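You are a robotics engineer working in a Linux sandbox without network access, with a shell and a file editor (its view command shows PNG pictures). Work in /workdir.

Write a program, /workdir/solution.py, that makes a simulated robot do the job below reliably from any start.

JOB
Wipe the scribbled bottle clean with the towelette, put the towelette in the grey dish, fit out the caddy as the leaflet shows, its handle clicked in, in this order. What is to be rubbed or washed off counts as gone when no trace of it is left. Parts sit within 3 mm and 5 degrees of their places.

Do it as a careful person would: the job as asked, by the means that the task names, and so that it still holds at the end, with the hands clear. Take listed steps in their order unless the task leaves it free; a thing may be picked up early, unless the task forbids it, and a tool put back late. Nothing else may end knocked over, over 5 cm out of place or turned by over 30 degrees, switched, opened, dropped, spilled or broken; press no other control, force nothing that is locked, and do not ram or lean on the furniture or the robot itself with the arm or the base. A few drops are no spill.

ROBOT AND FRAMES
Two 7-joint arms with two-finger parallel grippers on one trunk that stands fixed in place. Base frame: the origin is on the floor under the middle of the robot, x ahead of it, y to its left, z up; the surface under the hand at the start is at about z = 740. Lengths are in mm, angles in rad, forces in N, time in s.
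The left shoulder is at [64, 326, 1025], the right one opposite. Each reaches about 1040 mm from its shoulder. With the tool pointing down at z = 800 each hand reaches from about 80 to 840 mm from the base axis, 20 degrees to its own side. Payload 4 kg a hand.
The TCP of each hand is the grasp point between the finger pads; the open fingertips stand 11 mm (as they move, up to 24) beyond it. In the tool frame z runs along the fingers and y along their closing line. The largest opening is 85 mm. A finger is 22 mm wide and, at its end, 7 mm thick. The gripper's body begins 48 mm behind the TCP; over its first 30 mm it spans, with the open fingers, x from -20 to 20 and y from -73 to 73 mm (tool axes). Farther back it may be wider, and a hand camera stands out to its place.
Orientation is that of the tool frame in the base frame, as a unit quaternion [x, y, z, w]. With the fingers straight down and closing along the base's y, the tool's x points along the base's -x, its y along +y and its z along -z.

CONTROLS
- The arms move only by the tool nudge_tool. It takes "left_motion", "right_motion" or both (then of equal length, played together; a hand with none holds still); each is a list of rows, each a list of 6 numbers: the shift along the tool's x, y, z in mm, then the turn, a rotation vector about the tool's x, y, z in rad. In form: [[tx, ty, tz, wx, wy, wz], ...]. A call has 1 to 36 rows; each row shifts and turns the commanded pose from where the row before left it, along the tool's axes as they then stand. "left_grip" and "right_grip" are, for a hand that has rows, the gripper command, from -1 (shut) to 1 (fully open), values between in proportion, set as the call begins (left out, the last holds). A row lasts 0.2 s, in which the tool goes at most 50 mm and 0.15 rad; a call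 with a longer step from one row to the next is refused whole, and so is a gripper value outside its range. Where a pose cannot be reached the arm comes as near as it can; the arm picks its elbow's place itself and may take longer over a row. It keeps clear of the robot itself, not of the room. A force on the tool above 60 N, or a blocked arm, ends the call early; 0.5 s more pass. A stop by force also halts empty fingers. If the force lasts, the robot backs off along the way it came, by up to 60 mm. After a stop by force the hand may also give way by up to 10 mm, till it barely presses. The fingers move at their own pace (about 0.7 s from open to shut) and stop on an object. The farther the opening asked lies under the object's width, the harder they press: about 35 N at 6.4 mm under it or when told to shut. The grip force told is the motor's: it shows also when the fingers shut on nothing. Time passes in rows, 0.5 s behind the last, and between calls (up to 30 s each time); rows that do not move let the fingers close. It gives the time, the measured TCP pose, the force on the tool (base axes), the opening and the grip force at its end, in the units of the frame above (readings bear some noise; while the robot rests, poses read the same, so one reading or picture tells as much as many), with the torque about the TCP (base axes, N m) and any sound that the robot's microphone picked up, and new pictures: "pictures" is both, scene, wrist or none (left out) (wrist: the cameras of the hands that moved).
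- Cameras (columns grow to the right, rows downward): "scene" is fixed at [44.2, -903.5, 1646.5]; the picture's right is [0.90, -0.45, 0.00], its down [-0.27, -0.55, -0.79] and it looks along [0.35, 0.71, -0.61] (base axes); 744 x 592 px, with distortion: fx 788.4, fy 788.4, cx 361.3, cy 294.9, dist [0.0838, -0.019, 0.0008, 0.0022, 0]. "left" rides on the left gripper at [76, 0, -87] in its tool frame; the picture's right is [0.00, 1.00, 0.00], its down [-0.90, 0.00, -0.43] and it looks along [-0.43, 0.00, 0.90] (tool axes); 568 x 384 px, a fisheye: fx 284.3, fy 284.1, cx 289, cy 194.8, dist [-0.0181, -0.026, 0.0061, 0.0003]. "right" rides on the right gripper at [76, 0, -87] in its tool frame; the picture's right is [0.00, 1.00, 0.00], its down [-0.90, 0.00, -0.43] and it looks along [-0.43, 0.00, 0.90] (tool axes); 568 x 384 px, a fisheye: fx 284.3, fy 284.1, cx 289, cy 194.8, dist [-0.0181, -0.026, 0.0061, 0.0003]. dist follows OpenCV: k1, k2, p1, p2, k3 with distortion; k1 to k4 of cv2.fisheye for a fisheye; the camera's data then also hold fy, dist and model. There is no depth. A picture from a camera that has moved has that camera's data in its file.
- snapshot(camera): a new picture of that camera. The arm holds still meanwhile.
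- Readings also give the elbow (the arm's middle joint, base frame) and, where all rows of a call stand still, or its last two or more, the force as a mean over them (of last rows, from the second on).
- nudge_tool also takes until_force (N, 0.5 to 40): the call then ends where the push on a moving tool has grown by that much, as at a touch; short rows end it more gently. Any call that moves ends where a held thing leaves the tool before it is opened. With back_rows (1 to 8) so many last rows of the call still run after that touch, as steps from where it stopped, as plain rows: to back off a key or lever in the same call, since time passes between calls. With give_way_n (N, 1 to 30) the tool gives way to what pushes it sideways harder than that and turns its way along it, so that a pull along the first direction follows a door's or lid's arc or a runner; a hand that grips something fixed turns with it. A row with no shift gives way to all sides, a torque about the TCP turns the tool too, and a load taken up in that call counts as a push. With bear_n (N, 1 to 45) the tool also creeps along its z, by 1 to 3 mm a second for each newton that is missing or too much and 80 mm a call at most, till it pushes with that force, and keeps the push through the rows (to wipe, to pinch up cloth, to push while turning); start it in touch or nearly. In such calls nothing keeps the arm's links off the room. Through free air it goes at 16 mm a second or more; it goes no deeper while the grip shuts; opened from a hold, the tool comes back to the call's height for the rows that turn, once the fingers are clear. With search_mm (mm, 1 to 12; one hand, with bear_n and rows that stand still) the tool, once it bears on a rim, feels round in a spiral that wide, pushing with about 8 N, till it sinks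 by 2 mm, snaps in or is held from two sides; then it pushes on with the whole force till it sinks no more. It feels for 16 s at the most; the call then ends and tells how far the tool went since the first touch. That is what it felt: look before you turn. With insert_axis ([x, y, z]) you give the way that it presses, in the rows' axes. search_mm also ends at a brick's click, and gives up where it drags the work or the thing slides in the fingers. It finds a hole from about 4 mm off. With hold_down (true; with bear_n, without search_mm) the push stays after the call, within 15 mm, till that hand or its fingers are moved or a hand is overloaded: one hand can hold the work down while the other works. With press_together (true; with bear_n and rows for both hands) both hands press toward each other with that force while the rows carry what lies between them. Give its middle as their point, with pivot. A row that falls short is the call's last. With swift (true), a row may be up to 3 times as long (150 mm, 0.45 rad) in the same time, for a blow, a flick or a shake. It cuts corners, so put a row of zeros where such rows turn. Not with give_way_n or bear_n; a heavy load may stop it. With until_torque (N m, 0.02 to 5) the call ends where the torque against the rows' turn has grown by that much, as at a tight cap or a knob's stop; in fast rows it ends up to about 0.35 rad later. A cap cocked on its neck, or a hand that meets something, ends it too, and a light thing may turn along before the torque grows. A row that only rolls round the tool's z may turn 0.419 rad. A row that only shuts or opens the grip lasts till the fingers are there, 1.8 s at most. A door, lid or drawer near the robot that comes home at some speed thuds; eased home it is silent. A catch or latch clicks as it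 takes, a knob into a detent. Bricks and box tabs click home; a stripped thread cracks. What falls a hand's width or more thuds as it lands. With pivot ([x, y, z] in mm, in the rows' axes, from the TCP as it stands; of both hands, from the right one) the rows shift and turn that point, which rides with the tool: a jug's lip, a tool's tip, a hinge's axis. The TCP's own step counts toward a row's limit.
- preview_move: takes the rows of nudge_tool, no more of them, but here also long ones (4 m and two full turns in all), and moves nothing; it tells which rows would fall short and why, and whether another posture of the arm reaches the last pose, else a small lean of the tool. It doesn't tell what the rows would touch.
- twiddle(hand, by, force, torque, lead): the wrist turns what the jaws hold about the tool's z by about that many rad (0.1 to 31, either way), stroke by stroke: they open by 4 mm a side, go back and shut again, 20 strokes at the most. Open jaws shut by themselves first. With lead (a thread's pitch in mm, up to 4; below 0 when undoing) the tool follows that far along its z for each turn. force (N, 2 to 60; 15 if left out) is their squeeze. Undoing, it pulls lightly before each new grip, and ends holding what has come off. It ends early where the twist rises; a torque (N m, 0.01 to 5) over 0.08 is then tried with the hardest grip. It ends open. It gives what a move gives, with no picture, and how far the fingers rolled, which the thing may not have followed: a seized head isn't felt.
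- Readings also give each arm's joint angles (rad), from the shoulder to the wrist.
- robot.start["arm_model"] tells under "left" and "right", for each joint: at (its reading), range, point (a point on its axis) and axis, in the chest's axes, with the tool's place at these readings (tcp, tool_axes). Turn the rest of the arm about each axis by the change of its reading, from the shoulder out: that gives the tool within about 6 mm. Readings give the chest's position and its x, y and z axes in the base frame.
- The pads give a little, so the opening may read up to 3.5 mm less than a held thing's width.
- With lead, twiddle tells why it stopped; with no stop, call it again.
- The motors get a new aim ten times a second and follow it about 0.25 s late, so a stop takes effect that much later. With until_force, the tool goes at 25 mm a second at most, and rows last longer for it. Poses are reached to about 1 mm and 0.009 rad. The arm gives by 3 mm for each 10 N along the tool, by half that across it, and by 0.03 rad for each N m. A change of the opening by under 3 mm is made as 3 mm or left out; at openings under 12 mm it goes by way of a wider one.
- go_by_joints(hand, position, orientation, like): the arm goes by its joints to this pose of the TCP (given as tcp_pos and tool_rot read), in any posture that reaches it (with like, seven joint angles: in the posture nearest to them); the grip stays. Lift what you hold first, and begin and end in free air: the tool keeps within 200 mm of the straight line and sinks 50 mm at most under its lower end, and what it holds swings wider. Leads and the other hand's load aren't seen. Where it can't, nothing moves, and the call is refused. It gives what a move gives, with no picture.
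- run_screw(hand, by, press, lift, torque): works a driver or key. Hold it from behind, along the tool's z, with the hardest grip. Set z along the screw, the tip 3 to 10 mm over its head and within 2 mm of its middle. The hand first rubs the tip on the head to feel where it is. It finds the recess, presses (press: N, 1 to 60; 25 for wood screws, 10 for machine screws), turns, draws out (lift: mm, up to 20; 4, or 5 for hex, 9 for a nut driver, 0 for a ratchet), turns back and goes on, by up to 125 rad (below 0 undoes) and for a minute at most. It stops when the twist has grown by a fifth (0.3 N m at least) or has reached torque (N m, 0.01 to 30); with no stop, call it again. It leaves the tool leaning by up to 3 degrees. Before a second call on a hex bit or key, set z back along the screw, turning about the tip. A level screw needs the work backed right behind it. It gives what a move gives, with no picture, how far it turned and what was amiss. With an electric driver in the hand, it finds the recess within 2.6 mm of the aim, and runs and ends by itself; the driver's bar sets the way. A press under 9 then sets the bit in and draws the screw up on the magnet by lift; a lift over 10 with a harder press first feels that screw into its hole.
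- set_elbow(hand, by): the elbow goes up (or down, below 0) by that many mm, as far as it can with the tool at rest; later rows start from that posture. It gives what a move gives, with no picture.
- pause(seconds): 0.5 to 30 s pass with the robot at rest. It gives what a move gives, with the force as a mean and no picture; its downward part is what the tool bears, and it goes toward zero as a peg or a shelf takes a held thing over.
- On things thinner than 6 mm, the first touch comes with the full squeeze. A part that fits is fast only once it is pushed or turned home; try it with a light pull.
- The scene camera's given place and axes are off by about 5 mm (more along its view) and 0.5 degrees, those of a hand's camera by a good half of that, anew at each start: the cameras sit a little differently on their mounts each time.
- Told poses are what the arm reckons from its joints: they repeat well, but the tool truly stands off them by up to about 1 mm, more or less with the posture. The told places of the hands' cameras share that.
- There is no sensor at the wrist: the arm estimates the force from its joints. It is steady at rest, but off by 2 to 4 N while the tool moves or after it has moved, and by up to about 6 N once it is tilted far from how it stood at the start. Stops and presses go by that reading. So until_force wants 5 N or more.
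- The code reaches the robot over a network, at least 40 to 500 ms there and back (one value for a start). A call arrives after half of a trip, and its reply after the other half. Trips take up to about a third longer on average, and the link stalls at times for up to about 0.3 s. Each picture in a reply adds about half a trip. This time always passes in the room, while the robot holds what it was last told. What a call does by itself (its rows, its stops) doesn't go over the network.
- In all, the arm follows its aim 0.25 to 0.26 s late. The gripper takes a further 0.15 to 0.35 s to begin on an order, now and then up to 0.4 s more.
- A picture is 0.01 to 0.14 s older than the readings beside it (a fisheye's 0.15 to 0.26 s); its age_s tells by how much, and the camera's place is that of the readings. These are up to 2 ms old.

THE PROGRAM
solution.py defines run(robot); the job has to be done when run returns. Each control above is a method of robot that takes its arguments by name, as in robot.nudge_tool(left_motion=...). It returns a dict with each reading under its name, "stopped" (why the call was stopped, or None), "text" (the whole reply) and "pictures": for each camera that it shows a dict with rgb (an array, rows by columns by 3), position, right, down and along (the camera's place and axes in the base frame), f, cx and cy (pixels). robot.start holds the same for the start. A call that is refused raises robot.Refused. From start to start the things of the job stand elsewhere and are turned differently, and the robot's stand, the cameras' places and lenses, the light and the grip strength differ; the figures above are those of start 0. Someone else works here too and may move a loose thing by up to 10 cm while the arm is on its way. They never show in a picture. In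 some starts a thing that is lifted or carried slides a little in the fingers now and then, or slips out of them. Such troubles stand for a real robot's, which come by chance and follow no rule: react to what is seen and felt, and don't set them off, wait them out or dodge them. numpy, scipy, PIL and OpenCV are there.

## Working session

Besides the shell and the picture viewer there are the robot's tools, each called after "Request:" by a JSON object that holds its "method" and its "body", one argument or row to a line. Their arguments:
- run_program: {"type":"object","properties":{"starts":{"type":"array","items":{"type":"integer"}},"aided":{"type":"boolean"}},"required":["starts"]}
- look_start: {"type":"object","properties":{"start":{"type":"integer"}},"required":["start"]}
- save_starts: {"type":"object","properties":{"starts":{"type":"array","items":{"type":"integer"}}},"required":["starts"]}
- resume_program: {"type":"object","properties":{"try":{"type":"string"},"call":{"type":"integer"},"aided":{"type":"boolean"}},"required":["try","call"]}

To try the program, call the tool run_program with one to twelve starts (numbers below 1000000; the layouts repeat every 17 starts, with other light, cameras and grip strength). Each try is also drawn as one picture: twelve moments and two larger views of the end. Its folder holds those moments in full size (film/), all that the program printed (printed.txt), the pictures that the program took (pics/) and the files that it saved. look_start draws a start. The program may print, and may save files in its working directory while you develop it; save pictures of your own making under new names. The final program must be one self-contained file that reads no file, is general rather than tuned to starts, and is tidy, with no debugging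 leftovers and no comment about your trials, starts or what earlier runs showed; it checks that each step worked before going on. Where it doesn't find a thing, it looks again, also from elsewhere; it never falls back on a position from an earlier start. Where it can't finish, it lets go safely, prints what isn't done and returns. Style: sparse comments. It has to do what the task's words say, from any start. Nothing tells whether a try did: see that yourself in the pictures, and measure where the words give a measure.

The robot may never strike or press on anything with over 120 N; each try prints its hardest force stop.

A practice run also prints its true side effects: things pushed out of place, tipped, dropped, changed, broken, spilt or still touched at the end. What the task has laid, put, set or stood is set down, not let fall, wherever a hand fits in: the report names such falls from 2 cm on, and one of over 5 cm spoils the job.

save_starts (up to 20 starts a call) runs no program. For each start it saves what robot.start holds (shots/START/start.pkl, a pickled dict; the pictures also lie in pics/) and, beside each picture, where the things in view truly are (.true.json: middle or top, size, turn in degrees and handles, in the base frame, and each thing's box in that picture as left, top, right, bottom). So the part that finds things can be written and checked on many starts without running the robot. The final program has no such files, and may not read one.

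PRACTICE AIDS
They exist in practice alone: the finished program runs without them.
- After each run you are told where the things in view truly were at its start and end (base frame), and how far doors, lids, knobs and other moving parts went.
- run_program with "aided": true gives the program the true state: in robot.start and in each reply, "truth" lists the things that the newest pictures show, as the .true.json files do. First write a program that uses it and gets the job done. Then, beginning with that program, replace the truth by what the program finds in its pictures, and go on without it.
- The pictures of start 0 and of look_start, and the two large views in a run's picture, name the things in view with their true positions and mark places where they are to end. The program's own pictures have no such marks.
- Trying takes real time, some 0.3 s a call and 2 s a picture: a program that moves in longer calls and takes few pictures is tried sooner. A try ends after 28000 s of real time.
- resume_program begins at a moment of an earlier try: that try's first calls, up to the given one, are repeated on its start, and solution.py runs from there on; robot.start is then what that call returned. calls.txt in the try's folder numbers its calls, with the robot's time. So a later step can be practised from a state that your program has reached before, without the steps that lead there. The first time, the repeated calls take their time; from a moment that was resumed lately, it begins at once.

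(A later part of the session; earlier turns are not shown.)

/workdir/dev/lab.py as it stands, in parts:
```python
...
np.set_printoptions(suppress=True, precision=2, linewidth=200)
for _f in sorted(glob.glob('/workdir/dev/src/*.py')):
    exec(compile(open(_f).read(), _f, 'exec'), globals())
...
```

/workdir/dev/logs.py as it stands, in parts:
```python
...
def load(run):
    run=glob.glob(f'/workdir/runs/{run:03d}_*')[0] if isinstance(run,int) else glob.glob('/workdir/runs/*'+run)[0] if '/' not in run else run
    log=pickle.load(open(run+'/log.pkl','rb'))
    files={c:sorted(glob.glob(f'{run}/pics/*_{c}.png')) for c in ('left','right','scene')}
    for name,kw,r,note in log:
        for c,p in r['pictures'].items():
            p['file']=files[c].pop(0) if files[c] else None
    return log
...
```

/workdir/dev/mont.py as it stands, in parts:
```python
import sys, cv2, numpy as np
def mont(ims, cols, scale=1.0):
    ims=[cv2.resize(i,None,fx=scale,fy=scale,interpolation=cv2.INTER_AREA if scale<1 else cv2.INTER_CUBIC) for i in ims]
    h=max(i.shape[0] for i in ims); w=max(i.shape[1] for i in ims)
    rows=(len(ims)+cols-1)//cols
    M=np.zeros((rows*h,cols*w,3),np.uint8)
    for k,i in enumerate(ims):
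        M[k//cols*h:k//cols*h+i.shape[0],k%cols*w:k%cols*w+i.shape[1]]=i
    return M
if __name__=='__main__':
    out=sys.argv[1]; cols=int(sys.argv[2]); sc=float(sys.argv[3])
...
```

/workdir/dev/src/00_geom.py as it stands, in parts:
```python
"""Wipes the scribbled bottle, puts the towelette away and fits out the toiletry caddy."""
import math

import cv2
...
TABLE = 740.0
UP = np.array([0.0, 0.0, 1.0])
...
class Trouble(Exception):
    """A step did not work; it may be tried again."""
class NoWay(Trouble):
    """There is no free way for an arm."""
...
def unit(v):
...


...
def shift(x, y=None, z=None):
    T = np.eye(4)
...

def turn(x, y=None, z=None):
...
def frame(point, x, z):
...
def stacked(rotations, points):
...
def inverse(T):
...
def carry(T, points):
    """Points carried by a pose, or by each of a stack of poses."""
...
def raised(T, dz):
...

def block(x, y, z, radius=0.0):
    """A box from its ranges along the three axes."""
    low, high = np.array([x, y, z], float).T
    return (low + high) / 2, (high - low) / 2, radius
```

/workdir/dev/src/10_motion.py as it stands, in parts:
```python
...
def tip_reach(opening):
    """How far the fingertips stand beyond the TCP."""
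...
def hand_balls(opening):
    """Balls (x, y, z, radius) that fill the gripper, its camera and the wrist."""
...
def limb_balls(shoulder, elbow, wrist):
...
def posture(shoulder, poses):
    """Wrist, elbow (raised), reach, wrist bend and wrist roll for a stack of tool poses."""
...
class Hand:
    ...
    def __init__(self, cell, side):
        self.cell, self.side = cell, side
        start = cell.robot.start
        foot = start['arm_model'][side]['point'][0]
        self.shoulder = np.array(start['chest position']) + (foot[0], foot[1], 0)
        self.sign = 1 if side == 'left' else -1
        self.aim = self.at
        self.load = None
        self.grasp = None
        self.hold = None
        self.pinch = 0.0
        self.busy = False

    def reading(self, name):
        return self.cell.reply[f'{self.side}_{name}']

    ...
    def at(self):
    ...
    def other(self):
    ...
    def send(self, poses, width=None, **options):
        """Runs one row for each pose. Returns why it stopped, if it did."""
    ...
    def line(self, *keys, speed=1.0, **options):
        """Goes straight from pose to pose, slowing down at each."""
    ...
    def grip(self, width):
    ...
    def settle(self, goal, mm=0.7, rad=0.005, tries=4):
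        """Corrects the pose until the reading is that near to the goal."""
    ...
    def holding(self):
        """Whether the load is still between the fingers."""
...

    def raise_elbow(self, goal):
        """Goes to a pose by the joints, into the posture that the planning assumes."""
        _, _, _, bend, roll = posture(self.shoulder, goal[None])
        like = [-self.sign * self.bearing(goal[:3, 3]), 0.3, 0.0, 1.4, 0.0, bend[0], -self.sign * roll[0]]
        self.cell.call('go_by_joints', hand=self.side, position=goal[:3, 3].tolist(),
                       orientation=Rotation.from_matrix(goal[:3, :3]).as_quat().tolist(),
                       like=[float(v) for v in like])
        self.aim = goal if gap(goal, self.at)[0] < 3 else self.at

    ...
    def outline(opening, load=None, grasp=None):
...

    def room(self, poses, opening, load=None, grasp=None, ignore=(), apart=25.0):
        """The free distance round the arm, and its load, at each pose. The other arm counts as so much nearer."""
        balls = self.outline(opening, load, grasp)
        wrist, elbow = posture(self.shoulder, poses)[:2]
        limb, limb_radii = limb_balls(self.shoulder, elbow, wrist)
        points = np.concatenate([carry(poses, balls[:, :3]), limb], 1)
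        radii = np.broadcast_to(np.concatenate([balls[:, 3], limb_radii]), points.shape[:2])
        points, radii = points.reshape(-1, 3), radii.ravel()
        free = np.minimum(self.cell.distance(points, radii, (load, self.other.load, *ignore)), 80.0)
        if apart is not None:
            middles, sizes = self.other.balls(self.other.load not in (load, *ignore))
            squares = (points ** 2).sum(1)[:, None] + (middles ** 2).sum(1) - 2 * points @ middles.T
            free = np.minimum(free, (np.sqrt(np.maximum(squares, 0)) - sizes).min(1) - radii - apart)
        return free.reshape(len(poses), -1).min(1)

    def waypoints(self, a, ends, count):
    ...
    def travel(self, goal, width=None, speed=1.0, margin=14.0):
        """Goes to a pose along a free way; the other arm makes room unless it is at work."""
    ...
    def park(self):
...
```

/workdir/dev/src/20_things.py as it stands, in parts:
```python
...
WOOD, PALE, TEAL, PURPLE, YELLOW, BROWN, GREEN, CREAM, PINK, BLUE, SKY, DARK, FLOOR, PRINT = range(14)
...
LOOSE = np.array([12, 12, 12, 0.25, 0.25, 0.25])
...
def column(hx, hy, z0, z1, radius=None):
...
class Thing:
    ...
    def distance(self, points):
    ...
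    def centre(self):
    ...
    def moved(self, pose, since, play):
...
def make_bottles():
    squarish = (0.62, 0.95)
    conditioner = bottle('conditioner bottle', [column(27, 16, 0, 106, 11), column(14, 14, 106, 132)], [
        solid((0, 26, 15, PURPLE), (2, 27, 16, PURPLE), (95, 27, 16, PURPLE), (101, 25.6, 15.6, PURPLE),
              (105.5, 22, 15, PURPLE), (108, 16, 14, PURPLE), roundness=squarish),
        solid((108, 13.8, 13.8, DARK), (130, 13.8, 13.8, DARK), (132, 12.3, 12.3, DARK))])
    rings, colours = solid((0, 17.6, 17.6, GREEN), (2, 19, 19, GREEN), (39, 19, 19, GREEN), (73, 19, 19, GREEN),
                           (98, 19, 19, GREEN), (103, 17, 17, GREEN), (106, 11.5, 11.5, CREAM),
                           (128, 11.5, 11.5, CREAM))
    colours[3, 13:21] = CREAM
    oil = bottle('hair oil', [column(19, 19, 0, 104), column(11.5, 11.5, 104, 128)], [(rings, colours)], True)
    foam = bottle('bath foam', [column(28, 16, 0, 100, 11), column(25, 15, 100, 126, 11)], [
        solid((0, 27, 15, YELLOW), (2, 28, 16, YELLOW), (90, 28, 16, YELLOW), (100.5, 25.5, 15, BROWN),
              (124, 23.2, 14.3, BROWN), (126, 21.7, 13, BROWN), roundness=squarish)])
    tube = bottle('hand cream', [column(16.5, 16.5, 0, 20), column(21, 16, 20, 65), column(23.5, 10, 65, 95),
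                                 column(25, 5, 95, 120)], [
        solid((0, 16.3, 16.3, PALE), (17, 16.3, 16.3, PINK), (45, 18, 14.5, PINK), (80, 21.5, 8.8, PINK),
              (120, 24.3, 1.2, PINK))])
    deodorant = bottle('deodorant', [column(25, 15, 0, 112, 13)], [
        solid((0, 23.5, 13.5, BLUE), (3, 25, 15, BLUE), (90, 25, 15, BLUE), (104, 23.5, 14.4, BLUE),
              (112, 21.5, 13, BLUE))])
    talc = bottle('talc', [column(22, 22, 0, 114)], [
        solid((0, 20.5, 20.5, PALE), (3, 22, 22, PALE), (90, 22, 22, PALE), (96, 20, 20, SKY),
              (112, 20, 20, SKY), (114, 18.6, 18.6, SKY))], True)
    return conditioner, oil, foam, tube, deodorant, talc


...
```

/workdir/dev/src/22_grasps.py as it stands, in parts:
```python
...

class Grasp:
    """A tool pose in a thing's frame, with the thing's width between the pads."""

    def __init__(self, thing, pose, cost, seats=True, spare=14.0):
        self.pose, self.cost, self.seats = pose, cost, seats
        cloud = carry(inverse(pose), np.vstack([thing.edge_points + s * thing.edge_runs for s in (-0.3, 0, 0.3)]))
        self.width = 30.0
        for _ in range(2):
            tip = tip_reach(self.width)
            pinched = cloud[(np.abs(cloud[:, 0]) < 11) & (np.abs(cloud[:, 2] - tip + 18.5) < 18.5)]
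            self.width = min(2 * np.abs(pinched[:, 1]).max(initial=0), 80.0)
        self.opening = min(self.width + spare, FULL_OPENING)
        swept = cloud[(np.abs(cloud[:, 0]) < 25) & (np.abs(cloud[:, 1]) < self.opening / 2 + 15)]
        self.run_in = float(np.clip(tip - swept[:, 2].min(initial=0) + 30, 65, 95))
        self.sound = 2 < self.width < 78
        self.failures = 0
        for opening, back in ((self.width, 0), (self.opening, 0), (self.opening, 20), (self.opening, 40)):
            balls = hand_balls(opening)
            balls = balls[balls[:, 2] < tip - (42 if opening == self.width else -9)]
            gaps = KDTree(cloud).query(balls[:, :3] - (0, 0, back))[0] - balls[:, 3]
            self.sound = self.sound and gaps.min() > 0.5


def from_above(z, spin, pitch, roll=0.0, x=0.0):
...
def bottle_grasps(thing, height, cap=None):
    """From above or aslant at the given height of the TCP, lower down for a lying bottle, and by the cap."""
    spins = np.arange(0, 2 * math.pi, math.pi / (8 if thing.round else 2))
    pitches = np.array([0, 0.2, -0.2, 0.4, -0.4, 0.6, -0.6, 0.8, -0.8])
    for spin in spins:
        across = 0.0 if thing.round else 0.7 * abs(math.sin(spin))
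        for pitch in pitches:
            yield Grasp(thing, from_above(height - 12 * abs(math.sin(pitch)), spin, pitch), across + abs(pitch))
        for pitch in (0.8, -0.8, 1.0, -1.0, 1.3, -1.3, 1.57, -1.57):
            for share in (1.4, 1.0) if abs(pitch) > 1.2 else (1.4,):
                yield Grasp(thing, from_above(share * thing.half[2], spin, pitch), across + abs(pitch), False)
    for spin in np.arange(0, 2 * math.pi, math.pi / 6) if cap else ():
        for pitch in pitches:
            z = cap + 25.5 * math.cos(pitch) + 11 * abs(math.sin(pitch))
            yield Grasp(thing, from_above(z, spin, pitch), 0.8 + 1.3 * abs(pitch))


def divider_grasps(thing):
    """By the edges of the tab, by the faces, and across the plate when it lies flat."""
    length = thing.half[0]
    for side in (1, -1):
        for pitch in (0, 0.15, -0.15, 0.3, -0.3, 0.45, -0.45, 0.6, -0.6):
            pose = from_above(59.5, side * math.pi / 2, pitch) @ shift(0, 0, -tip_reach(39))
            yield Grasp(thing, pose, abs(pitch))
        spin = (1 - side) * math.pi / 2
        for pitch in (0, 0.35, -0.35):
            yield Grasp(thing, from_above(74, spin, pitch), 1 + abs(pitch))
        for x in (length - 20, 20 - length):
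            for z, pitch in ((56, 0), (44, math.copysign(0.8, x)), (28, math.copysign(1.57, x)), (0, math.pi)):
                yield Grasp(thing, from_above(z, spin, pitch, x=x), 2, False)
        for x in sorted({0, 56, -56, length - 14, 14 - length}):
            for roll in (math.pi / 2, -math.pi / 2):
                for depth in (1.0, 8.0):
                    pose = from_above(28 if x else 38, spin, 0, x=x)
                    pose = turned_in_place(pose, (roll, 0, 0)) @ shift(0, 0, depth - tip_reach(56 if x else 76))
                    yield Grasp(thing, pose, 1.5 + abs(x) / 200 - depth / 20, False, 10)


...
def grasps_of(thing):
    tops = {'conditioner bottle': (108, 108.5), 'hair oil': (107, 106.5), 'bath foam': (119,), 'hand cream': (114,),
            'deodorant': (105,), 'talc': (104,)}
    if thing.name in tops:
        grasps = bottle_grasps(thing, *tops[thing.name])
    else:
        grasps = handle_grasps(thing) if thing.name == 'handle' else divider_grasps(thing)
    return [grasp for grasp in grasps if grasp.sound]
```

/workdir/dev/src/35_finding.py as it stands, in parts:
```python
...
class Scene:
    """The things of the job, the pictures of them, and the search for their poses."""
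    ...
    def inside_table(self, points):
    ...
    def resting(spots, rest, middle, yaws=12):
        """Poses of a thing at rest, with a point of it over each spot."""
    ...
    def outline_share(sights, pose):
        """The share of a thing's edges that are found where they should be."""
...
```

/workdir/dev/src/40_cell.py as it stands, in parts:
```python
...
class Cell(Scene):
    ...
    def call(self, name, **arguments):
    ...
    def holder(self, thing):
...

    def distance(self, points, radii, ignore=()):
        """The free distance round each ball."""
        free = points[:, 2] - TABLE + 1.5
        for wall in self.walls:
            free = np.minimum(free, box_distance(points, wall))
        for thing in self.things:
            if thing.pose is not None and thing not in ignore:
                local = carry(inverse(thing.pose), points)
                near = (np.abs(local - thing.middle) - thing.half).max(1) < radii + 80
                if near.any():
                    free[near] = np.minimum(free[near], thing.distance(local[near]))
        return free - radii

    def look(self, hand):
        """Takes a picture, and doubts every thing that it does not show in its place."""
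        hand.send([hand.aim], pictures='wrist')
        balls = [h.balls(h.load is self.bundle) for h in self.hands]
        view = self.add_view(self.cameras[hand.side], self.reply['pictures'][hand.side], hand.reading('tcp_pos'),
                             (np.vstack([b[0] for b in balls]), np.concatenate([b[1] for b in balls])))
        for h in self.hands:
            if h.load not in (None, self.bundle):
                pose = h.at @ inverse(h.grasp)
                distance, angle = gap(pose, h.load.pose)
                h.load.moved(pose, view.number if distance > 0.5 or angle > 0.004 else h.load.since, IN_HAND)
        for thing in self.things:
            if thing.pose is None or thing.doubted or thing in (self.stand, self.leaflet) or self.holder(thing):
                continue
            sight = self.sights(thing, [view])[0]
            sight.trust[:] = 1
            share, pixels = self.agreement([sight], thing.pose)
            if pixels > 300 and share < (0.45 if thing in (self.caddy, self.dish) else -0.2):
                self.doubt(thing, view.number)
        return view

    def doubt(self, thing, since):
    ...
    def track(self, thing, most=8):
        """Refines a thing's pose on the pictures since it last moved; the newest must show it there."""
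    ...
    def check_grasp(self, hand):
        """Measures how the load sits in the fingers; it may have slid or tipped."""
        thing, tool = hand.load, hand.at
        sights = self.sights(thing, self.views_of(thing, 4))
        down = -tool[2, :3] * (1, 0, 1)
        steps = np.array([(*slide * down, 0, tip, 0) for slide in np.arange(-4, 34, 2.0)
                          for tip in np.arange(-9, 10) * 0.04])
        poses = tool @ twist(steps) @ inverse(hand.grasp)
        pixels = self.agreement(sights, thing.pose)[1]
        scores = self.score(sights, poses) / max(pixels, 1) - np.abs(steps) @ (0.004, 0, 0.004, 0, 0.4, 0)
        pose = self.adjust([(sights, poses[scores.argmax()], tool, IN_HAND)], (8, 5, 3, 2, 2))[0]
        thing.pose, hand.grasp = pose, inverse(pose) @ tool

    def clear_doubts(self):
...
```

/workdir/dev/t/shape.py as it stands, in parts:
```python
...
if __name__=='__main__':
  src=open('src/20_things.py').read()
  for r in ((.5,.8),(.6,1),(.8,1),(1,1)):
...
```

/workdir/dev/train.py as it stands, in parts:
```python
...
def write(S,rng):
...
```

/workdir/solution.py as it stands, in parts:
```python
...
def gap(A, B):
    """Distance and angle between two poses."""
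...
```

```bash
cd /workdir/dev; python3 - <<'E'
import re
def sub(f,a,b):
    s=open(f).read(); assert s.count(a)==1,(f,a,s.count(a)); open(f,'w').write(s.replace(a,b))
sub('src/20_things.py','colours[3, 13:21] = CREAM','colours[3, 14:21] = CREAM')
sub('src/22_grasps.py','''        for pitch in (0.8, -0.8, 1.0, -1.0, 1.3, -1.3, 1.57, -1.57):
            for share in (1.4, 1.0) if abs(pitch) > 1.2 else (1.4,):
                yield Grasp(thing, from_above(share * thing.half[2], spin, pitch), across + abs(pitch), False)
''','''        wide, thick = np.abs(carry(turn(0, 0, spin), thing.half)[1::-1]) if across > 0.3 else thing.half[1::-1]
        if thing.round:
            wide = thick = thing.half[1]
        for pitch, share in ((0.8, 1.4), (1.0, 1.4), (1.3, 1.4), (1.57, 1.4), (1.3, 1), (1.57, 1), (1.9, 1), (2.2, 1)):
            beyond = tip_reach(2 * wide) + (11 * abs(math.cos(pitch)) - min(thick, 20) + 4) / math.sin(pitch)
            for side in (1, -1):
                pose = from_above(share * thing.half[2], spin, side * pitch) @ shift(0, 0, -max(beyond, 0))
                yield Grasp(thing, pose, across + pitch, False)
''')
sub('src/22_grasps.py','''        wide, thick = np.abs(carry(turn(0, 0, spin), thing.half)[1::-1]) if across > 0.3 else thing.half[1::-1]
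        if thing.round:
            wide = thick = thing.half[1]
''','''        wide, thick = thing.half[:2] if across > 0.3 else thing.half[1::-1]
''')
sub('src/10_motion.py','''    def room(self, poses, opening, load=None, grasp=None, ignore=(), apart=25.0):
        """The free distance round the arm, and its load, at each pose. The other arm counts as so much nearer."""
        balls = self.outline(opening, load, grasp)
        wrist, elbow = posture(self.shoulder, poses)[:2]
        limb, limb_radii = limb_balls(self.shoulder, elbow, wrist)
        points = np.concatenate([carry(poses, balls[:, :3]), limb], 1)
        radii = np.broadcast_to(np.concatenate([balls[:, 3], limb_radii]), points.shape[:2])
        points, radii = points.reshape(-1, 3), radii.ravel()
        free = np.minimum(self.cell.distance(points, radii, (load, self.other.load, *ignore)), 80.0)
        if apart is not None:
            middles, sizes = self.other.balls(self.other.load not in (load, *ignore))
            squares = (points ** 2).sum(1)[:, None] + (middles ** 2).sum(1) - 2 * points @ middles.T
            free = np.minimum(free, (np.sqrt(np.maximum(squares, 0)) - sizes).min(1) - radii - apart)
        return free.reshape(len(poses), -1).min(1)
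''','''    def swept(self, poses, opening, load=None, grasp=None):
        """Middles and radii of balls that fill this arm and its load at all of the poses."""
        balls = self.outline(opening, load, grasp)
        wrist, elbow = posture(self.shoulder, poses)[:2]
        limb, limb_radii = limb_balls(self.shoulder, elbow, wrist)
        points = np.concatenate([carry(poses, balls[:, :3]), limb], 1)
        return points.reshape(-1, 3), np.tile(np.concatenate([balls[:, 3], limb_radii]), len(poses))

    def room(self, poses, opening, load=None, grasp=None, ignore=(), apart=25.0):
        """The free distance round the arm, and its load, at each pose. The other arm counts as so much nearer."""
        balls = self.swept(poses, opening, load, grasp)
        free = np.minimum(self.cell.distance(*balls, (load, self.load, self.other.load, *ignore)), 80.0)
        if apart is not None:
            free = np.minimum(free, ball_gaps(balls, self.other.balls(self.other.load not in (load, *ignore))) - apart)
        return free.reshape(len(poses), -1).min(1)
''')
sub('src/00_geom.py','''def block(x, y, z, radius=0.0):''','''def ball_gaps(balls, others):
    """The gap between each ball and the nearest of the others; both come as middles and radii."""
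    (points, radii), (middles, sizes) = balls, others
    squares = (points ** 2).sum(1)[:, None] + (middles ** 2).sum(1) - 2 * points @ middles.T
    return (np.sqrt(np.maximum(squares, 0)) - sizes).min(1) - radii


def block(x, y, z, radius=0.0):''')
sub('src/40_cell.py','''    def distance(self, points, radii, ignore=()):
        """The free distance round each ball."""
        free = points[:, 2] - TABLE + 1.5
''','''    def distance(self, points, radii, ignore=(), floor=TABLE - 1.5):
        """The free distance round each ball."""
        free = points[:, 2] - floor
''')
E
cat > src/50_plan.py <<'E'


# ---------------------------------------------------------------- planning

TABLE_LIFT, SLOT_LIFT, LOOSE_LIFT, CADDY_LIFT = 14.0, 30.0, 50.0, 82.0
RELAY_COST = 3.0


def run_in(tool, length, count=6):
    return np.array([tool @ shift(0, 0, -d) for d in np.linspace(0, length, count)])


class Berth:
    """A pose of a thing, and what it costs each hand (rows) to hold it there by each grasp (columns).

    The costs go by reach at first; the room round a grasp is looked at only when that grasp is about to win.
    """

    def __init__(self, cell, thing, grasps, pose, lift, extra=0.0):
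        self.cell, self.thing, self.grasps, self.pose, self.lift = cell, thing, grasps, pose, lift
        self.tools = pose @ np.array([grasp.pose for grasp in grasps])
        backs = self.tools.copy()
        backs[:, :3, 3] -= self.tools[:, :3, 2] * [[grasp.run_in] for grasp in grasps]
        slack = np.array([np.min([hand.slack(T) for T in (self.tools, backs, raised(self.tools, lift))], 0)
                          for hand in cell.hands])
        lean = np.arccos(np.clip(-self.tools[:, 2, 2], -1, 1))
        own = np.array([grasp.cost for grasp in grasps])
        self.cost = np.where(slack > 0.02, 5 * np.maximum(0.25 - slack, 0) + 0.2 * lean + own / 2, np.inf) + extra
        self.cost[[hand.load not in (None, thing) for hand in cell.hands]] = np.inf
        self.checked = np.zeros(self.cost.shape, bool)

    def room(self, hand, grasp):
        tool = self.pose @ grasp.pose
        rise = np.array([raised(tool, dz) for dz in np.linspace(0, self.lift, 4)])
        return min(hand.room(poses, opening, ignore=(self.thing,), apart=None).min()
                   for poses, opening in ((run_in(tool, grasp.run_in), grasp.opening), (rise, grasp.width)))

    def check(self, i, j):
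        """Adds the cost of tight room; tells whether it was known already."""
        if self.checked[i, j]:
            return True
        room = self.room(self.cell.hands[i], self.grasps[j])
        self.cost[i, j] += 0.2 * max(7 - room, 0) if room > 0.4 else np.inf
        self.checked[i, j] = True
        return False

    def best(self, i, count):
        """The cheapest grasps of one hand."""
        while True:
            order = [j for j in np.argsort(self.cost[i])[:count] if np.isfinite(self.cost[i, j])]
            if all([self.check(i, j) for j in order]):
                return order


def link(source, targets, thorough=True):
    """The cheapest carry from a berth to one of the targets: (cost, hand's index, grasp's index, target)."""
    while True:
        totals = source.cost + np.array([target.cost for target in targets])
        k, i, j = np.unravel_index(totals.argmin(), totals.shape)
        if not thorough or not np.isfinite(totals[k, i, j]) or source.check(i, j) and targets[k].check(i, j):
            return totals[k, i, j], i, j, targets[k]


def cheapest(options, price):
    """The option of least price, and that price. price(option, thorough) is a lower bound unless it is thorough."""
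    bounds = [price(option, False) for option in options]
    best = np.inf, None
    for tried, k in enumerate(np.argsort(bounds)):
        if bounds[k] >= best[0] or tried > 12 and best[1] is not None:
            break
        best = min(best, (price(options[k], True), options[k]), key=lambda pair: pair[0])
    return best


class Planner(Cell):
    """Chooses hands, grasps and places to put things down between two grasps."""

    def lift_of(self, thing):
        if thing in self.waiting:
            return SLOT_LIFT
        if self.over_caddy(thing):
            return CADDY_LIFT
        return LOOSE_LIFT if thing.play is LOOSE else TABLE_LIFT

    def over_caddy(self, thing):
        local = carry(inverse(self.caddy.pose) @ thing.pose, thing.balls[:, :3])
        return (np.abs(local[:, :2]) < (115, 71)).all(1).any()

    def source(self, thing):
        """The berth that a thing is in; for a thing in hand, the grasp as measured is its last column."""
        hand = self.holder(thing)
        if hand is None:
            failures = np.array([grasp.failures for grasp in thing.grasps])
            return Berth(self, thing, thing.grasps, thing.pose, self.lift_of(thing), 1.2 * failures)
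        held = copy.copy(hand.hold)
        held.pose = hand.grasp
        source = Berth(self, thing, [*thing.grasps, held], thing.pose, 0.0, np.inf)
        source.cost[self.hands.index(hand), -1] = 0.0
        source.checked[:] = True
        return source

    def targets(self, source, poses, lift, role):
        extra = np.array([1.2 * grasp.failures if grasp.role == role else np.inf for grasp in source.grasps])
        return [Berth(self, source.thing, source.grasps, pose, lift, extra) for pose in poses]

    def free_spots(self, thing, count=14):
        """Open places on the table, each with a cost, the best first."""
        spots = np.stack(np.meshgrid(np.arange(300, 760, 20), np.arange(-420, 421, 20), TABLE + 3), -1).reshape(-1, 3)
        room = np.minimum(self.distance(spots, np.zeros(len(spots)), (thing,), 0.0), self.inside_table(spots) - 30)
        cost = np.maximum(120 - room, 0) / 50 + np.linalg.norm(spots[:, :2] - (440, 0), axis=1) / 500
        cost[room < 45] = np.inf
        chosen = []
        while len(chosen) < count and np.isfinite(cost.min()):
            chosen.append((spots[cost.argmin(), :2], cost.min()))
            cost[np.linalg.norm(spots[:, :2] - chosen[-1][0], axis=1) < 75] = np.inf
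        return chosen

    def relays(self, source, rests):
        """Berths on the open table."""
        thing, berths = source.thing, []
        for spot, cost in self.free_spots(thing):
            cost += np.linalg.norm(spot - thing.centre[:2]) / 700 + 0.3 * self.random.random()
            for pose in np.concatenate([self.resting([spot], rest, thing.middle, 8) for rest in rests]):
                points = carry(pose, thing.balls[:, :3])
                free = self.distance(points, thing.balls[:, 3], (thing,), 0.0).min()
                if free > 15 and self.inside_table(points).min() > 30:
                    berths.append(Berth(self, thing, source.grasps, pose, TABLE_LIFT, cost / 2))
        return berths

    def plan(self, thing, poses, lift, role):
        """The next move toward one of the poses: (kind, hand, grasp, pose of the thing, the other hand's grasp)."""
        source = self.source(thing)
        goals = self.targets(source, poses, lift, role)
        upright_rest = thing in self.bottles

        def move(kind, carried):
            _, i, j, berth = carried
            return kind, self.hands[i], source.grasps[j], berth.pose, None

        direct = link(source, goals)
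        if direct[0] < RELAY_COST:
            return move('goal', direct)
        if upright_rest:
            cost, relay = cheapest(self.relays(source, thing.rests[:1]), lambda berth, thorough:
                                   link(source, [berth], thorough)[0] + link(berth, goals, thorough)[0])
            if cost + 1 < direct[0]:
                return move('rest', link(source, [relay]))
        if np.isfinite(direct[0]) and (upright_rest or direct[0] < 2 * RELAY_COST):
            return move('goal', direct)
        handed = None if upright_rest else self.hand_over(source, goals)
        if handed:
            return handed
        if np.isfinite(direct[0]):
            return move('goal', direct)
        for rests in (thing.rests[:1], thing.rests[1:]):
            aside = self.aside(source, rests)
            if aside:
                return move('rest', aside)
        handed = self.hand_over(source, self.relays(source, thing.rests)[::5]) if self.holder(thing) else None
        if handed:
            return handed
        raise NoWay(f'there is no way to move the {thing.name}')

    def aside(self, source, rests):
        """A carry to an open place where the thing is easy to take again."""
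        def price(berth, thorough):
            choices = np.minimum(np.isfinite(berth.cost).mean(1), 0.4).sum()
            return link(source, [berth], thorough)[0] + 6 * (0.8 - choices)

        berth = cheapest(self.relays(source, rests), price)[1] if rests else None
        return berth and link(source, [berth])

    def hand_over(self, source, goals):
        """A move that passes the thing from one hand to the other, in the air."""
        options = []
        for i in (0, 1):
            takes = {k: goal.cost[1 - i, k] for goal in goals for k in goal.best(1 - i, 8)}
            options += [(source.cost[i, j] + cost, i, j, k) for j in source.best(i, 14) for k, cost in takes.items()]
        tries = 0
        for _, i, j, k in sorted(options):
            given, taken = source.grasps[j], source.grasps[k]
            if tries < 25 and self.fingers_apart(given, taken) > 3:
                tries += 1
                pose = self.meeting(source.thing, self.hands[i], given, taken)
                if pose is not None:
                    return 'pass', self.hands[i], given, pose, taken
        return None

    @staticmethod
    def fingers_apart(given, taken):
        """The least gap between two grippers while one comes in and the other goes."""
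        def balls(grasp, opening, length):
            shape = hand_balls(opening)
            poses = run_in(grasp.pose, length, 4 if length else 1)
            return carry(poses, shape[:, :3]).reshape(-1, 3), np.tile(shape[:, 3], len(poses))

        return min(ball_gaps(balls(a, a.width, 0), balls(b, b.opening, b.run_in)).min()
                   for a, b in ((given, taken), (taken, given)))

    def meeting(self, thing, giver, given, taken, count=4000):
        """A low pose in the air at which both hands reach the thing, or None."""
        taker, draw = giver.other, self.random
        between_tools = unit(given.pose[:3, 2] + taken.pose[:3, 2])
        level = Rotation.align_vectors([-UP], [between_tools])[0]
        turns = (Rotation.from_rotvec(draw.normal(size=(count, 3)) * (0.3, 0.3, 0))
                 * Rotation.from_rotvec(draw.uniform(-math.pi, math.pi, (count, 1)) * UP) * level)
        points = draw.uniform((350, -200, TABLE + 60), (620, 200, TABLE + 280), (count, 3))
        poses = stacked(turns, points - turns.apply(thing.middle))
        slack = np.min([hand.slack(poses @ grasp.pose @ shift(0, 0, -back))
                        for hand, grasp in ((giver, given), (taker, taken)) for back in (0, grasp.run_in)], 0)
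        cost = 6 * np.maximum(0.3 - slack, 0) + (points[:, 2] - TABLE) / 150 + np.abs(points[:, 0] - 480) / 300
        for pose in [poses[k] for k in np.argsort(cost) if slack[k] > 0.06][:80]:
            ways = [(hand, run_in(pose @ grasp.pose, grasp.run_in, 3), grasp.opening)
                    for hand, grasp in ((giver, given), (taker, taken))]
            if giver.room(ways[0][1][:1], given.width, thing, given.pose, apart=None)[0] < 25:
                continue
            if min(hand.room(*way, ignore=(thing,), apart=None).min() for hand, *way in ways) < 18:
                continue
            first, second = (hand.swept(*way) for hand, *way in ways)
            arm = first[1] > 35
            if ball_gaps((first[0][arm], first[1][arm]), second).min() > 25:
                return pose
        return None
E
python3 - <<'E'
def sub(f,a,b,n=1):
    f='/workdir/dev/'+f; s=open(f).read(); assert s.count(a)>=1 and (n==0 or s.count(a)==n),(f,a,s.count(a)); open(f,'w').write(s.replace(a,b))
sub('src/00_geom.py','import math\n','import copy\nimport math\n')
sub('src/22_grasps.py','''class Grasp:
    """A tool pose in a thing's frame, with the thing's width between the pads."""

    def __init__(self, thing, pose, cost, seats=True, spare=14.0):
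        self.pose, self.cost, self.seats = pose, cost, seats
''','''SEAT, CARRY, WIPE = 'seat', 'carry', 'wipe'


class Grasp:
    """A tool pose in a thing's frame, with the thing's width between the pads and the job that it is fit for."""

    def __init__(self, thing, pose, cost, role=SEAT, spare=14.0):
        self.pose, self.cost, self.role = pose, cost, role
''')
sub('src/22_grasps.py',', False)',', CARRY)',0)
sub('src/22_grasps.py',', False, 10)',', CARRY, 10)')
sub('src/22_grasps.py','''def divider_grasps(thing):''','''def wiping_grasps(thing):
    """Across the width of the shoulders, with the hand's camera over the front."""
    for lean in (0.26, 0.42, 0.1):
        pose = from_above(98, math.pi / 2, 0, lean)
        yield Grasp(thing, pose, 0.5 + 3 * abs(lean - 0.26), WIPE)


def divider_grasps(thing):''')
sub('src/22_grasps.py','''        grasps = bottle_grasps(thing, *tops[thing.name])
''','''        grasps = list(bottle_grasps(thing, *tops[thing.name]))
        grasps += wiping_grasps(thing) if thing.name == 'conditioner bottle' else []
''')
E
cat > t/g.py <<'E'
import sys; sys.path.insert(0,'/workdir/dev')
from lab import *
S=Scene(); t0=time.time()
for t in (*S.bottles,*S.slots):
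    G=grasps_of(t); print(t.name,len(G),{r:sum(g.role==r for g in G) for r in (SEAT,CARRY,WIPE)},sorted({round(g.width) for g in G if g.role==CARRY}))
a=.26; print(frame((0,0,98),(0,-math.cos(a),-math.sin(a)),(0,math.sin(a),-math.cos(a))))
for g in wiping_grasps(S.scribbled): print(g.pose,g.width,g.sound,g.run_in)
print(time.time()-t0)
E
python3 t/g.py
```

```text
conditioner bottle 211 {'seat': 144, 'carry': 64, 'wipe': 3} [32, 54]
hair oil 508 {'seat': 252, 'carry': 256, 'wipe': 0} [38]
bath foam 100 {'seat': 36, 'carry': 64, 'wipe': 0} [32, 56]
hand cream 100 {'seat': 36, 'carry': 64, 'wipe': 0} [20, 21, 27, 28, 29, 41, 45]
deodorant 100 {'seat': 36, 'carry': 64, 'wipe': 0} [30, 50]
talc 400 {'seat': 144, 'carry': 256, 'wipe': 0} [44]
handle 202 {'seat': 42, 'carry': 160, 'wipe': 0} [12, 17]
long divider 74 {'seat': 24, 'carry': 50, 'wipe': 0} [3, 56, 76]
first short divider 75 {'seat': 24, 'carry': 51, 'wipe': 0} [3, 56, 76]
second short divider 75 {'seat': 24, 'carry': 51, 'wipe': 0} [3, 56, 76]
[[ 0.   -1.    0.    0.  ]
 [-0.97  0.    0.26  0.  ]
 [-0.26 -0.   -0.97 98.  ]
 [ 0.    0.    0.    1.  ]]
[[-0.   -1.    0.    0.  ]
 [-0.97  0.    0.26  0.  ]
 [-0.26  0.   -0.97 98.  ]
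 [ 0.    0.    0.    1.  ]] 53.87954182858915 True 86.82034767071039
[[-0.   -1.    0.    0.  ]
 [-0.91  0.    0.41  0.  ]
 [-0.41  0.   -0.91 98.  ]
 [ 0.    0.    0.    1.  ]] 53.87954182858915 True 86.8548069286139
[[-0.  -1.   0.   0. ]
 [-1.   0.   0.1  0. ]
 [-0.1  0.  -1.  98. ]
 [ 0.   0.   0.   1. ]] 53.87954182858915 True 85.86604913922301
4.917031526565552
```

```bash
cd /workdir/dev; cat > ed.py <<'E'
def sub(f,a,b,n=1):
    f='/workdir/dev/src/'+f; s=open(f).read(); assert s.count(a)>=1 and (n==0 or s.count(a)==n),(f,a,s.count(a)); open(f,'w').write(s.replace(a,b))
E
cat > src/55_handling.py <<'E'


# ---------------------------------------------------------------- taking and putting

class Handler(Planner):
    """Takes things and sets them down, and gets the hands out of trouble."""

    def observe(self, hand):
        view = self.look(hand)
        for thing in self.things:
            if thing.doubted:
                raise Trouble(f'the {thing.name} is not where it was')
        return view

    def take(self, hand, thing, grasp):
        """Closes the fingers on a thing, which may be in the other hand, and lifts it if it is not."""
        giver, lift = self.holder(thing), self.lift_of(thing)
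        back = shift(0, 0, -grasp.run_in)
        grasp.failures += 0.5
        for _ in range(3):
            hand.travel(thing.pose @ grasp.pose @ back, grasp.opening)
            self.observe(hand)
            if giver:
                self.check_grasp(giver)
            else:
                self.track(thing, 4)
            tool = thing.pose @ grasp.pose
            if gap(tool @ back, hand.aim)[0] < 5:
                break
        grasp.failures += 0.5
        way = run_in(tool, grasp.run_in)
        room = hand.room(way, grasp.opening, ignore=(thing,), apart=0.0 if giver else None).min()
        if room < -0.8 or hand.slack(way).min() < 0:
            raise Trouble(f'the fingers do not get round the {thing.name}')
        if giver is None and hand.room(way, grasp.opening, ignore=(thing,)).min() < min(room, 0):
            hand.other.park()
        hand.move(tool @ back)
        hand.settle(tool @ back, 1.0, 0.01, 2)
        blocked = hand.line(tool, speed=0.4, until_force=8) and gap(hand.at, tool)[0] > 5
        if not blocked:
            self.close_on(hand, grasp)
        if blocked or abs(hand.opening - grasp.width + 1) > min(5.5, 0.4 * grasp.width):
            hand.grip(grasp.opening)
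            hand.line(hand.aim @ back, speed=0.5)
            if giver is None:
                self.doubt(thing, self.count)
            raise Trouble(f'the {thing.name} was not met as expected')
        grasp.failures -= 1
        hand.load, hand.hold, hand.grasp, hand.pinch = thing, grasp, grasp.pose, hand.opening
        for group in (self.waiting, self.fitted):
            if thing in group:
                group.remove(thing)
        if giver:
            self.release(giver)
        thing.moved(hand.at @ inverse(hand.grasp), self.count, IN_HAND)
        if giver is None:
            hand.move(raised(hand.aim, lift), speed=0.4)
        hand.insist()

    @staticmethod
    def close_on(hand, grasp):
        """Fingers that reach for something flat slide along the table as they close."""
        tips = hand_balls(grasp.width)
        low = (carry(hand.aim, tips[:, :3])[:, 2] - tips[:, 3]).min() - TABLE
        if low < 2.5 and hand.aim[2, 2] < -0.8:
            hand.send([hand.aim] * 5, bear_n=5)
            hand.send([hand.aim] * 7, 0.0, bear_n=5)
        else:
            hand.grip(0.0)
        if hand.reading('finger_force') < 15:
            hand.send([hand.aim] * 3)

    @staticmethod
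    def release(hand):
        hand.load, hand.busy = None, False
        hand.grip(hand.hold.opening)
        if hand.opening < hand.hold.opening - 4:
            hand.send([hand.aim] * 3)
        hand.move(hand.aim @ shift(0, 0, -hand.hold.run_in), speed=0.6)

    def hover(self, hand, place, height, base=None):
        """Brings the load over a place, which may be given in the frame of a base, and returns that place."""
        thing = hand.load
        hand.hold.failures += 1
        pose = place if base is None else base.pose @ place
        for _ in range(3):
            hand.travel(raised(pose, height) @ hand.grasp)
            hand.insist()
            self.observe(hand)
            if base:
                self.track(base, 1)
                pose = base.pose @ place
            self.check_grasp(hand)
            distance, angle = gap(raised(pose, height), thing.pose)
            if distance < 5 and angle < 0.05:
                break
        tools = np.array([raised(pose, dz) @ hand.grasp for dz in (0, height / 2, height)])
        if hand.slack(tools).min() < 0 or hand.room(tools, hand.opening, apart=None).min() < -1:
            raise Trouble(f'the {thing.name} sits badly in the fingers')
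        hand.hold.failures -= 1
        hand.move(tools[-1], speed=0.5)
        return pose

    @staticmethod
    def lower(hand, pose, past, force=6):
        """Lowers the load till it touches, at most so far past a pose. Returns how high over it it then is."""
        hand.line(raised(pose, -past) @ hand.grasp, speed=0.3, until_force=force)
        hand.insist()
        return (hand.at @ inverse(hand.grasp))[2, 3] - pose[2, 3]

    def set_down(self, hand, pose):
        thing = hand.load
        self.hover(hand, pose, TABLE_LIFT + 6)
        if self.lower(hand, pose, 5) > 12:
            hand.move(raised(hand.aim, 20), speed=0.5)
            raise Trouble(f'something is in the way of the {thing.name}')
        thing.moved(pose, self.count, STANDING)
        self.release(hand)
        self.observe(hand)
        self.track(thing)

    def pass_on(self, giver, pose, taken):
        thing = giver.load
        giver.travel(pose @ giver.grasp)
        giver.insist()
        giver.busy = True
        self.observe(giver)
        self.check_grasp(giver)
        if gap(thing.pose, pose)[1] > 0.1 and giver.slack((pose @ giver.grasp)[None])[0] > 0:
            giver.travel(pose @ giver.grasp)
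            self.observe(giver)
        self.take(giver.other, thing, taken)

    def advance(self, thing, move):
        """Makes a planned move. Returns the hand if it now holds the thing fit for the goal."""
        kind, hand, grasp, pose, taken = move
        if hand.load is None:
            self.take(hand, thing, grasp)
        if kind == 'rest':
            self.set_down(hand, pose)
        elif kind == 'pass':
            self.pass_on(hand, pose, taken)
        return hand if kind == 'goal' else None

    def forget_load(self, hand):
        """The load has left the fingers and lies somewhere under them."""
        if hand.load is self.bundle:
            thing, self.towelette.pose = self.towelette, shift(*hand.at[:2, 3], TABLE)
        else:
            thing, hand.load.pose = hand.load, hand.at @ inverse(hand.grasp)
        hand.load = None
        self.doubt(thing, self.count)

    def withdraw(self, hand):
        """Gets a hand out from between things."""
        doubted = [thing for thing in self.things if thing.doubted]
        low = hand.at[2, 3] < TABLE + 200
        if not low or hand.room(hand.at[None], hand.opening, hand.load, hand.grasp, doubted)[0] > 12 and hand.load:
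            return
        ways = [raised(hand.aim, 45)] if hand.load else [hand.aim @ shift(0, 0, -70), raised(hand.aim, 60)]
        for goal in ways:
            if hand.slack(goal[None])[0] > 0 and hand.room(goal[None], hand.opening, ignore=doubted, apart=0.0)[0] > 0:
                hand.line(goal, speed=0.5)
                return

    def recover(self):
        for hand in self.hands:
            hand.busy = False
            if hand.load is not None and not hand.holding():
                self.forget_load(hand)
        for hand in self.hands:
            self.withdraw(hand)
            hand.mind_elbow()
            if hand.load is not None and hand.astray:
                self.unload(hand)

    def unload(self, hand):
        """Lowers whatever is in the fingers onto an open place till it touches, and lets go."""
        thing = hand.load
        drop = (carry(hand.aim @ inverse(hand.grasp), thing.balls[:, :3])[:, 2] - thing.balls[:, 3]).min() - TABLE
        middle = carry(hand.aim @ inverse(hand.grasp), thing.middle)
        for spot, _ in self.free_spots(thing):
            goal = shift(*spot - middle[:2], 60 - drop) @ hand.aim
            if hand.slack(np.array([goal, raised(goal, -70)])).min() > 0:
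                try:
                    hand.travel(goal)
                except NoWay:
                    continue
                break
        hand.line(raised(hand.aim, TABLE + 12 - hand.aim[2, 3]), speed=0.4, until_force=6)
        self.forget_load(hand)
        hand.astray = False
        self.release(hand)
E
python3 - <<'E'
from ed import sub
sub('10_motion.py','''        self.busy = False

''','''        self.busy = False
        self.astray = False

''')
sub('10_motion.py','''    def raise_elbow(self, goal):''','''    def insist(self):
        if not self.holding():
            raise Trouble(f'the {self.load.name} has slipped out of the {self.side} hand')

    def mind_elbow(self):
        sag = posture(self.shoulder, self.at[None])[1][0, 2] - self.reading('elbow')[2]
        if sag > 50:
            self.cell.call('set_elbow', hand=self.side, by=float(sag))

    def raise_elbow(self, goal):''')
sub('50_plan.py','''    def targets(self, source, poses, lift, role):
        extra = np.array([1.2 * grasp.failures if grasp.role == role else np.inf for grasp in source.grasps])
        return [Berth(self, source.thing, source.grasps, pose, lift, extra) for pose in poses]
''','''    def targets(self, source, goals, lift, role):
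        extra = np.array([1.2 * grasp.failures if grasp.role == role else np.inf for grasp in source.grasps])
        return [Berth(self, source.thing, source.grasps, pose, lift, extra + cost) for pose, cost in goals]
''')
sub('50_plan.py','''    def plan(self, thing, poses, lift, role):
        """The next move toward one of the poses: (kind, hand, grasp, pose of the thing, the other hand's grasp)."""
        source = self.source(thing)
        goals = self.targets(source, poses, lift, role)
''','''    def plan(self, thing, goals, lift, role):
        """The next move toward one of the goals, each a pose and a cost.

        A move is (kind, hand, grasp, pose of the thing, the other hand's grasp).
        """
        source = self.source(thing)
        goals = self.targets(source, goals, lift, role)
''')
sub('40_cell.py','''        thing.pose, hand.grasp = pose, inverse(pose) @ tool
''','''        hand.astray = self.outline_share(sights, pose) < 0.25 and pixels > 300
        if hand.astray:
            raise Trouble(f'the {thing.name} hangs awry in the fingers')
        thing.pose, hand.grasp = pose, inverse(pose) @ tool
''')
sub('40_cell.py','''            if thing.pose is None or thing.doubted or thing in (self.stand, self.leaflet) or self.holder(thing):
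                continue
''','''            if thing.pose is None or thing.doubted or thing in (self.stand, self.leaflet) or self.holder(thing):
                continue
            if thing in self.dividers and thing in self.fitted:
                continue
''')
E
cd /workdir/dev; python3 - <<'E'
from logs import *
from mont import mont
log=load('010_start5'); ims=[]
for i,(n,kw,r,note) in enumerate(log):
    for c,p in r['pictures'].items():
        if note.startswith(('dish','cloth')): ims.append(cv2.imread(p['file'])); print(i,note,r['left_tcp_pos'])
cv2.imwrite('/tmp/a.png',mont(ims[:6],3,.8))
E
```

```text
8 cloth [402.9, 118.9, 894.1]
13 cloth up [403.4, 118.6, 882.2]
68 dish [413.5, 389.6, 865.3]
70 dish [414.0, 390.0, 775.2]
73 dish [413.6, 389.6, 894.8]
```

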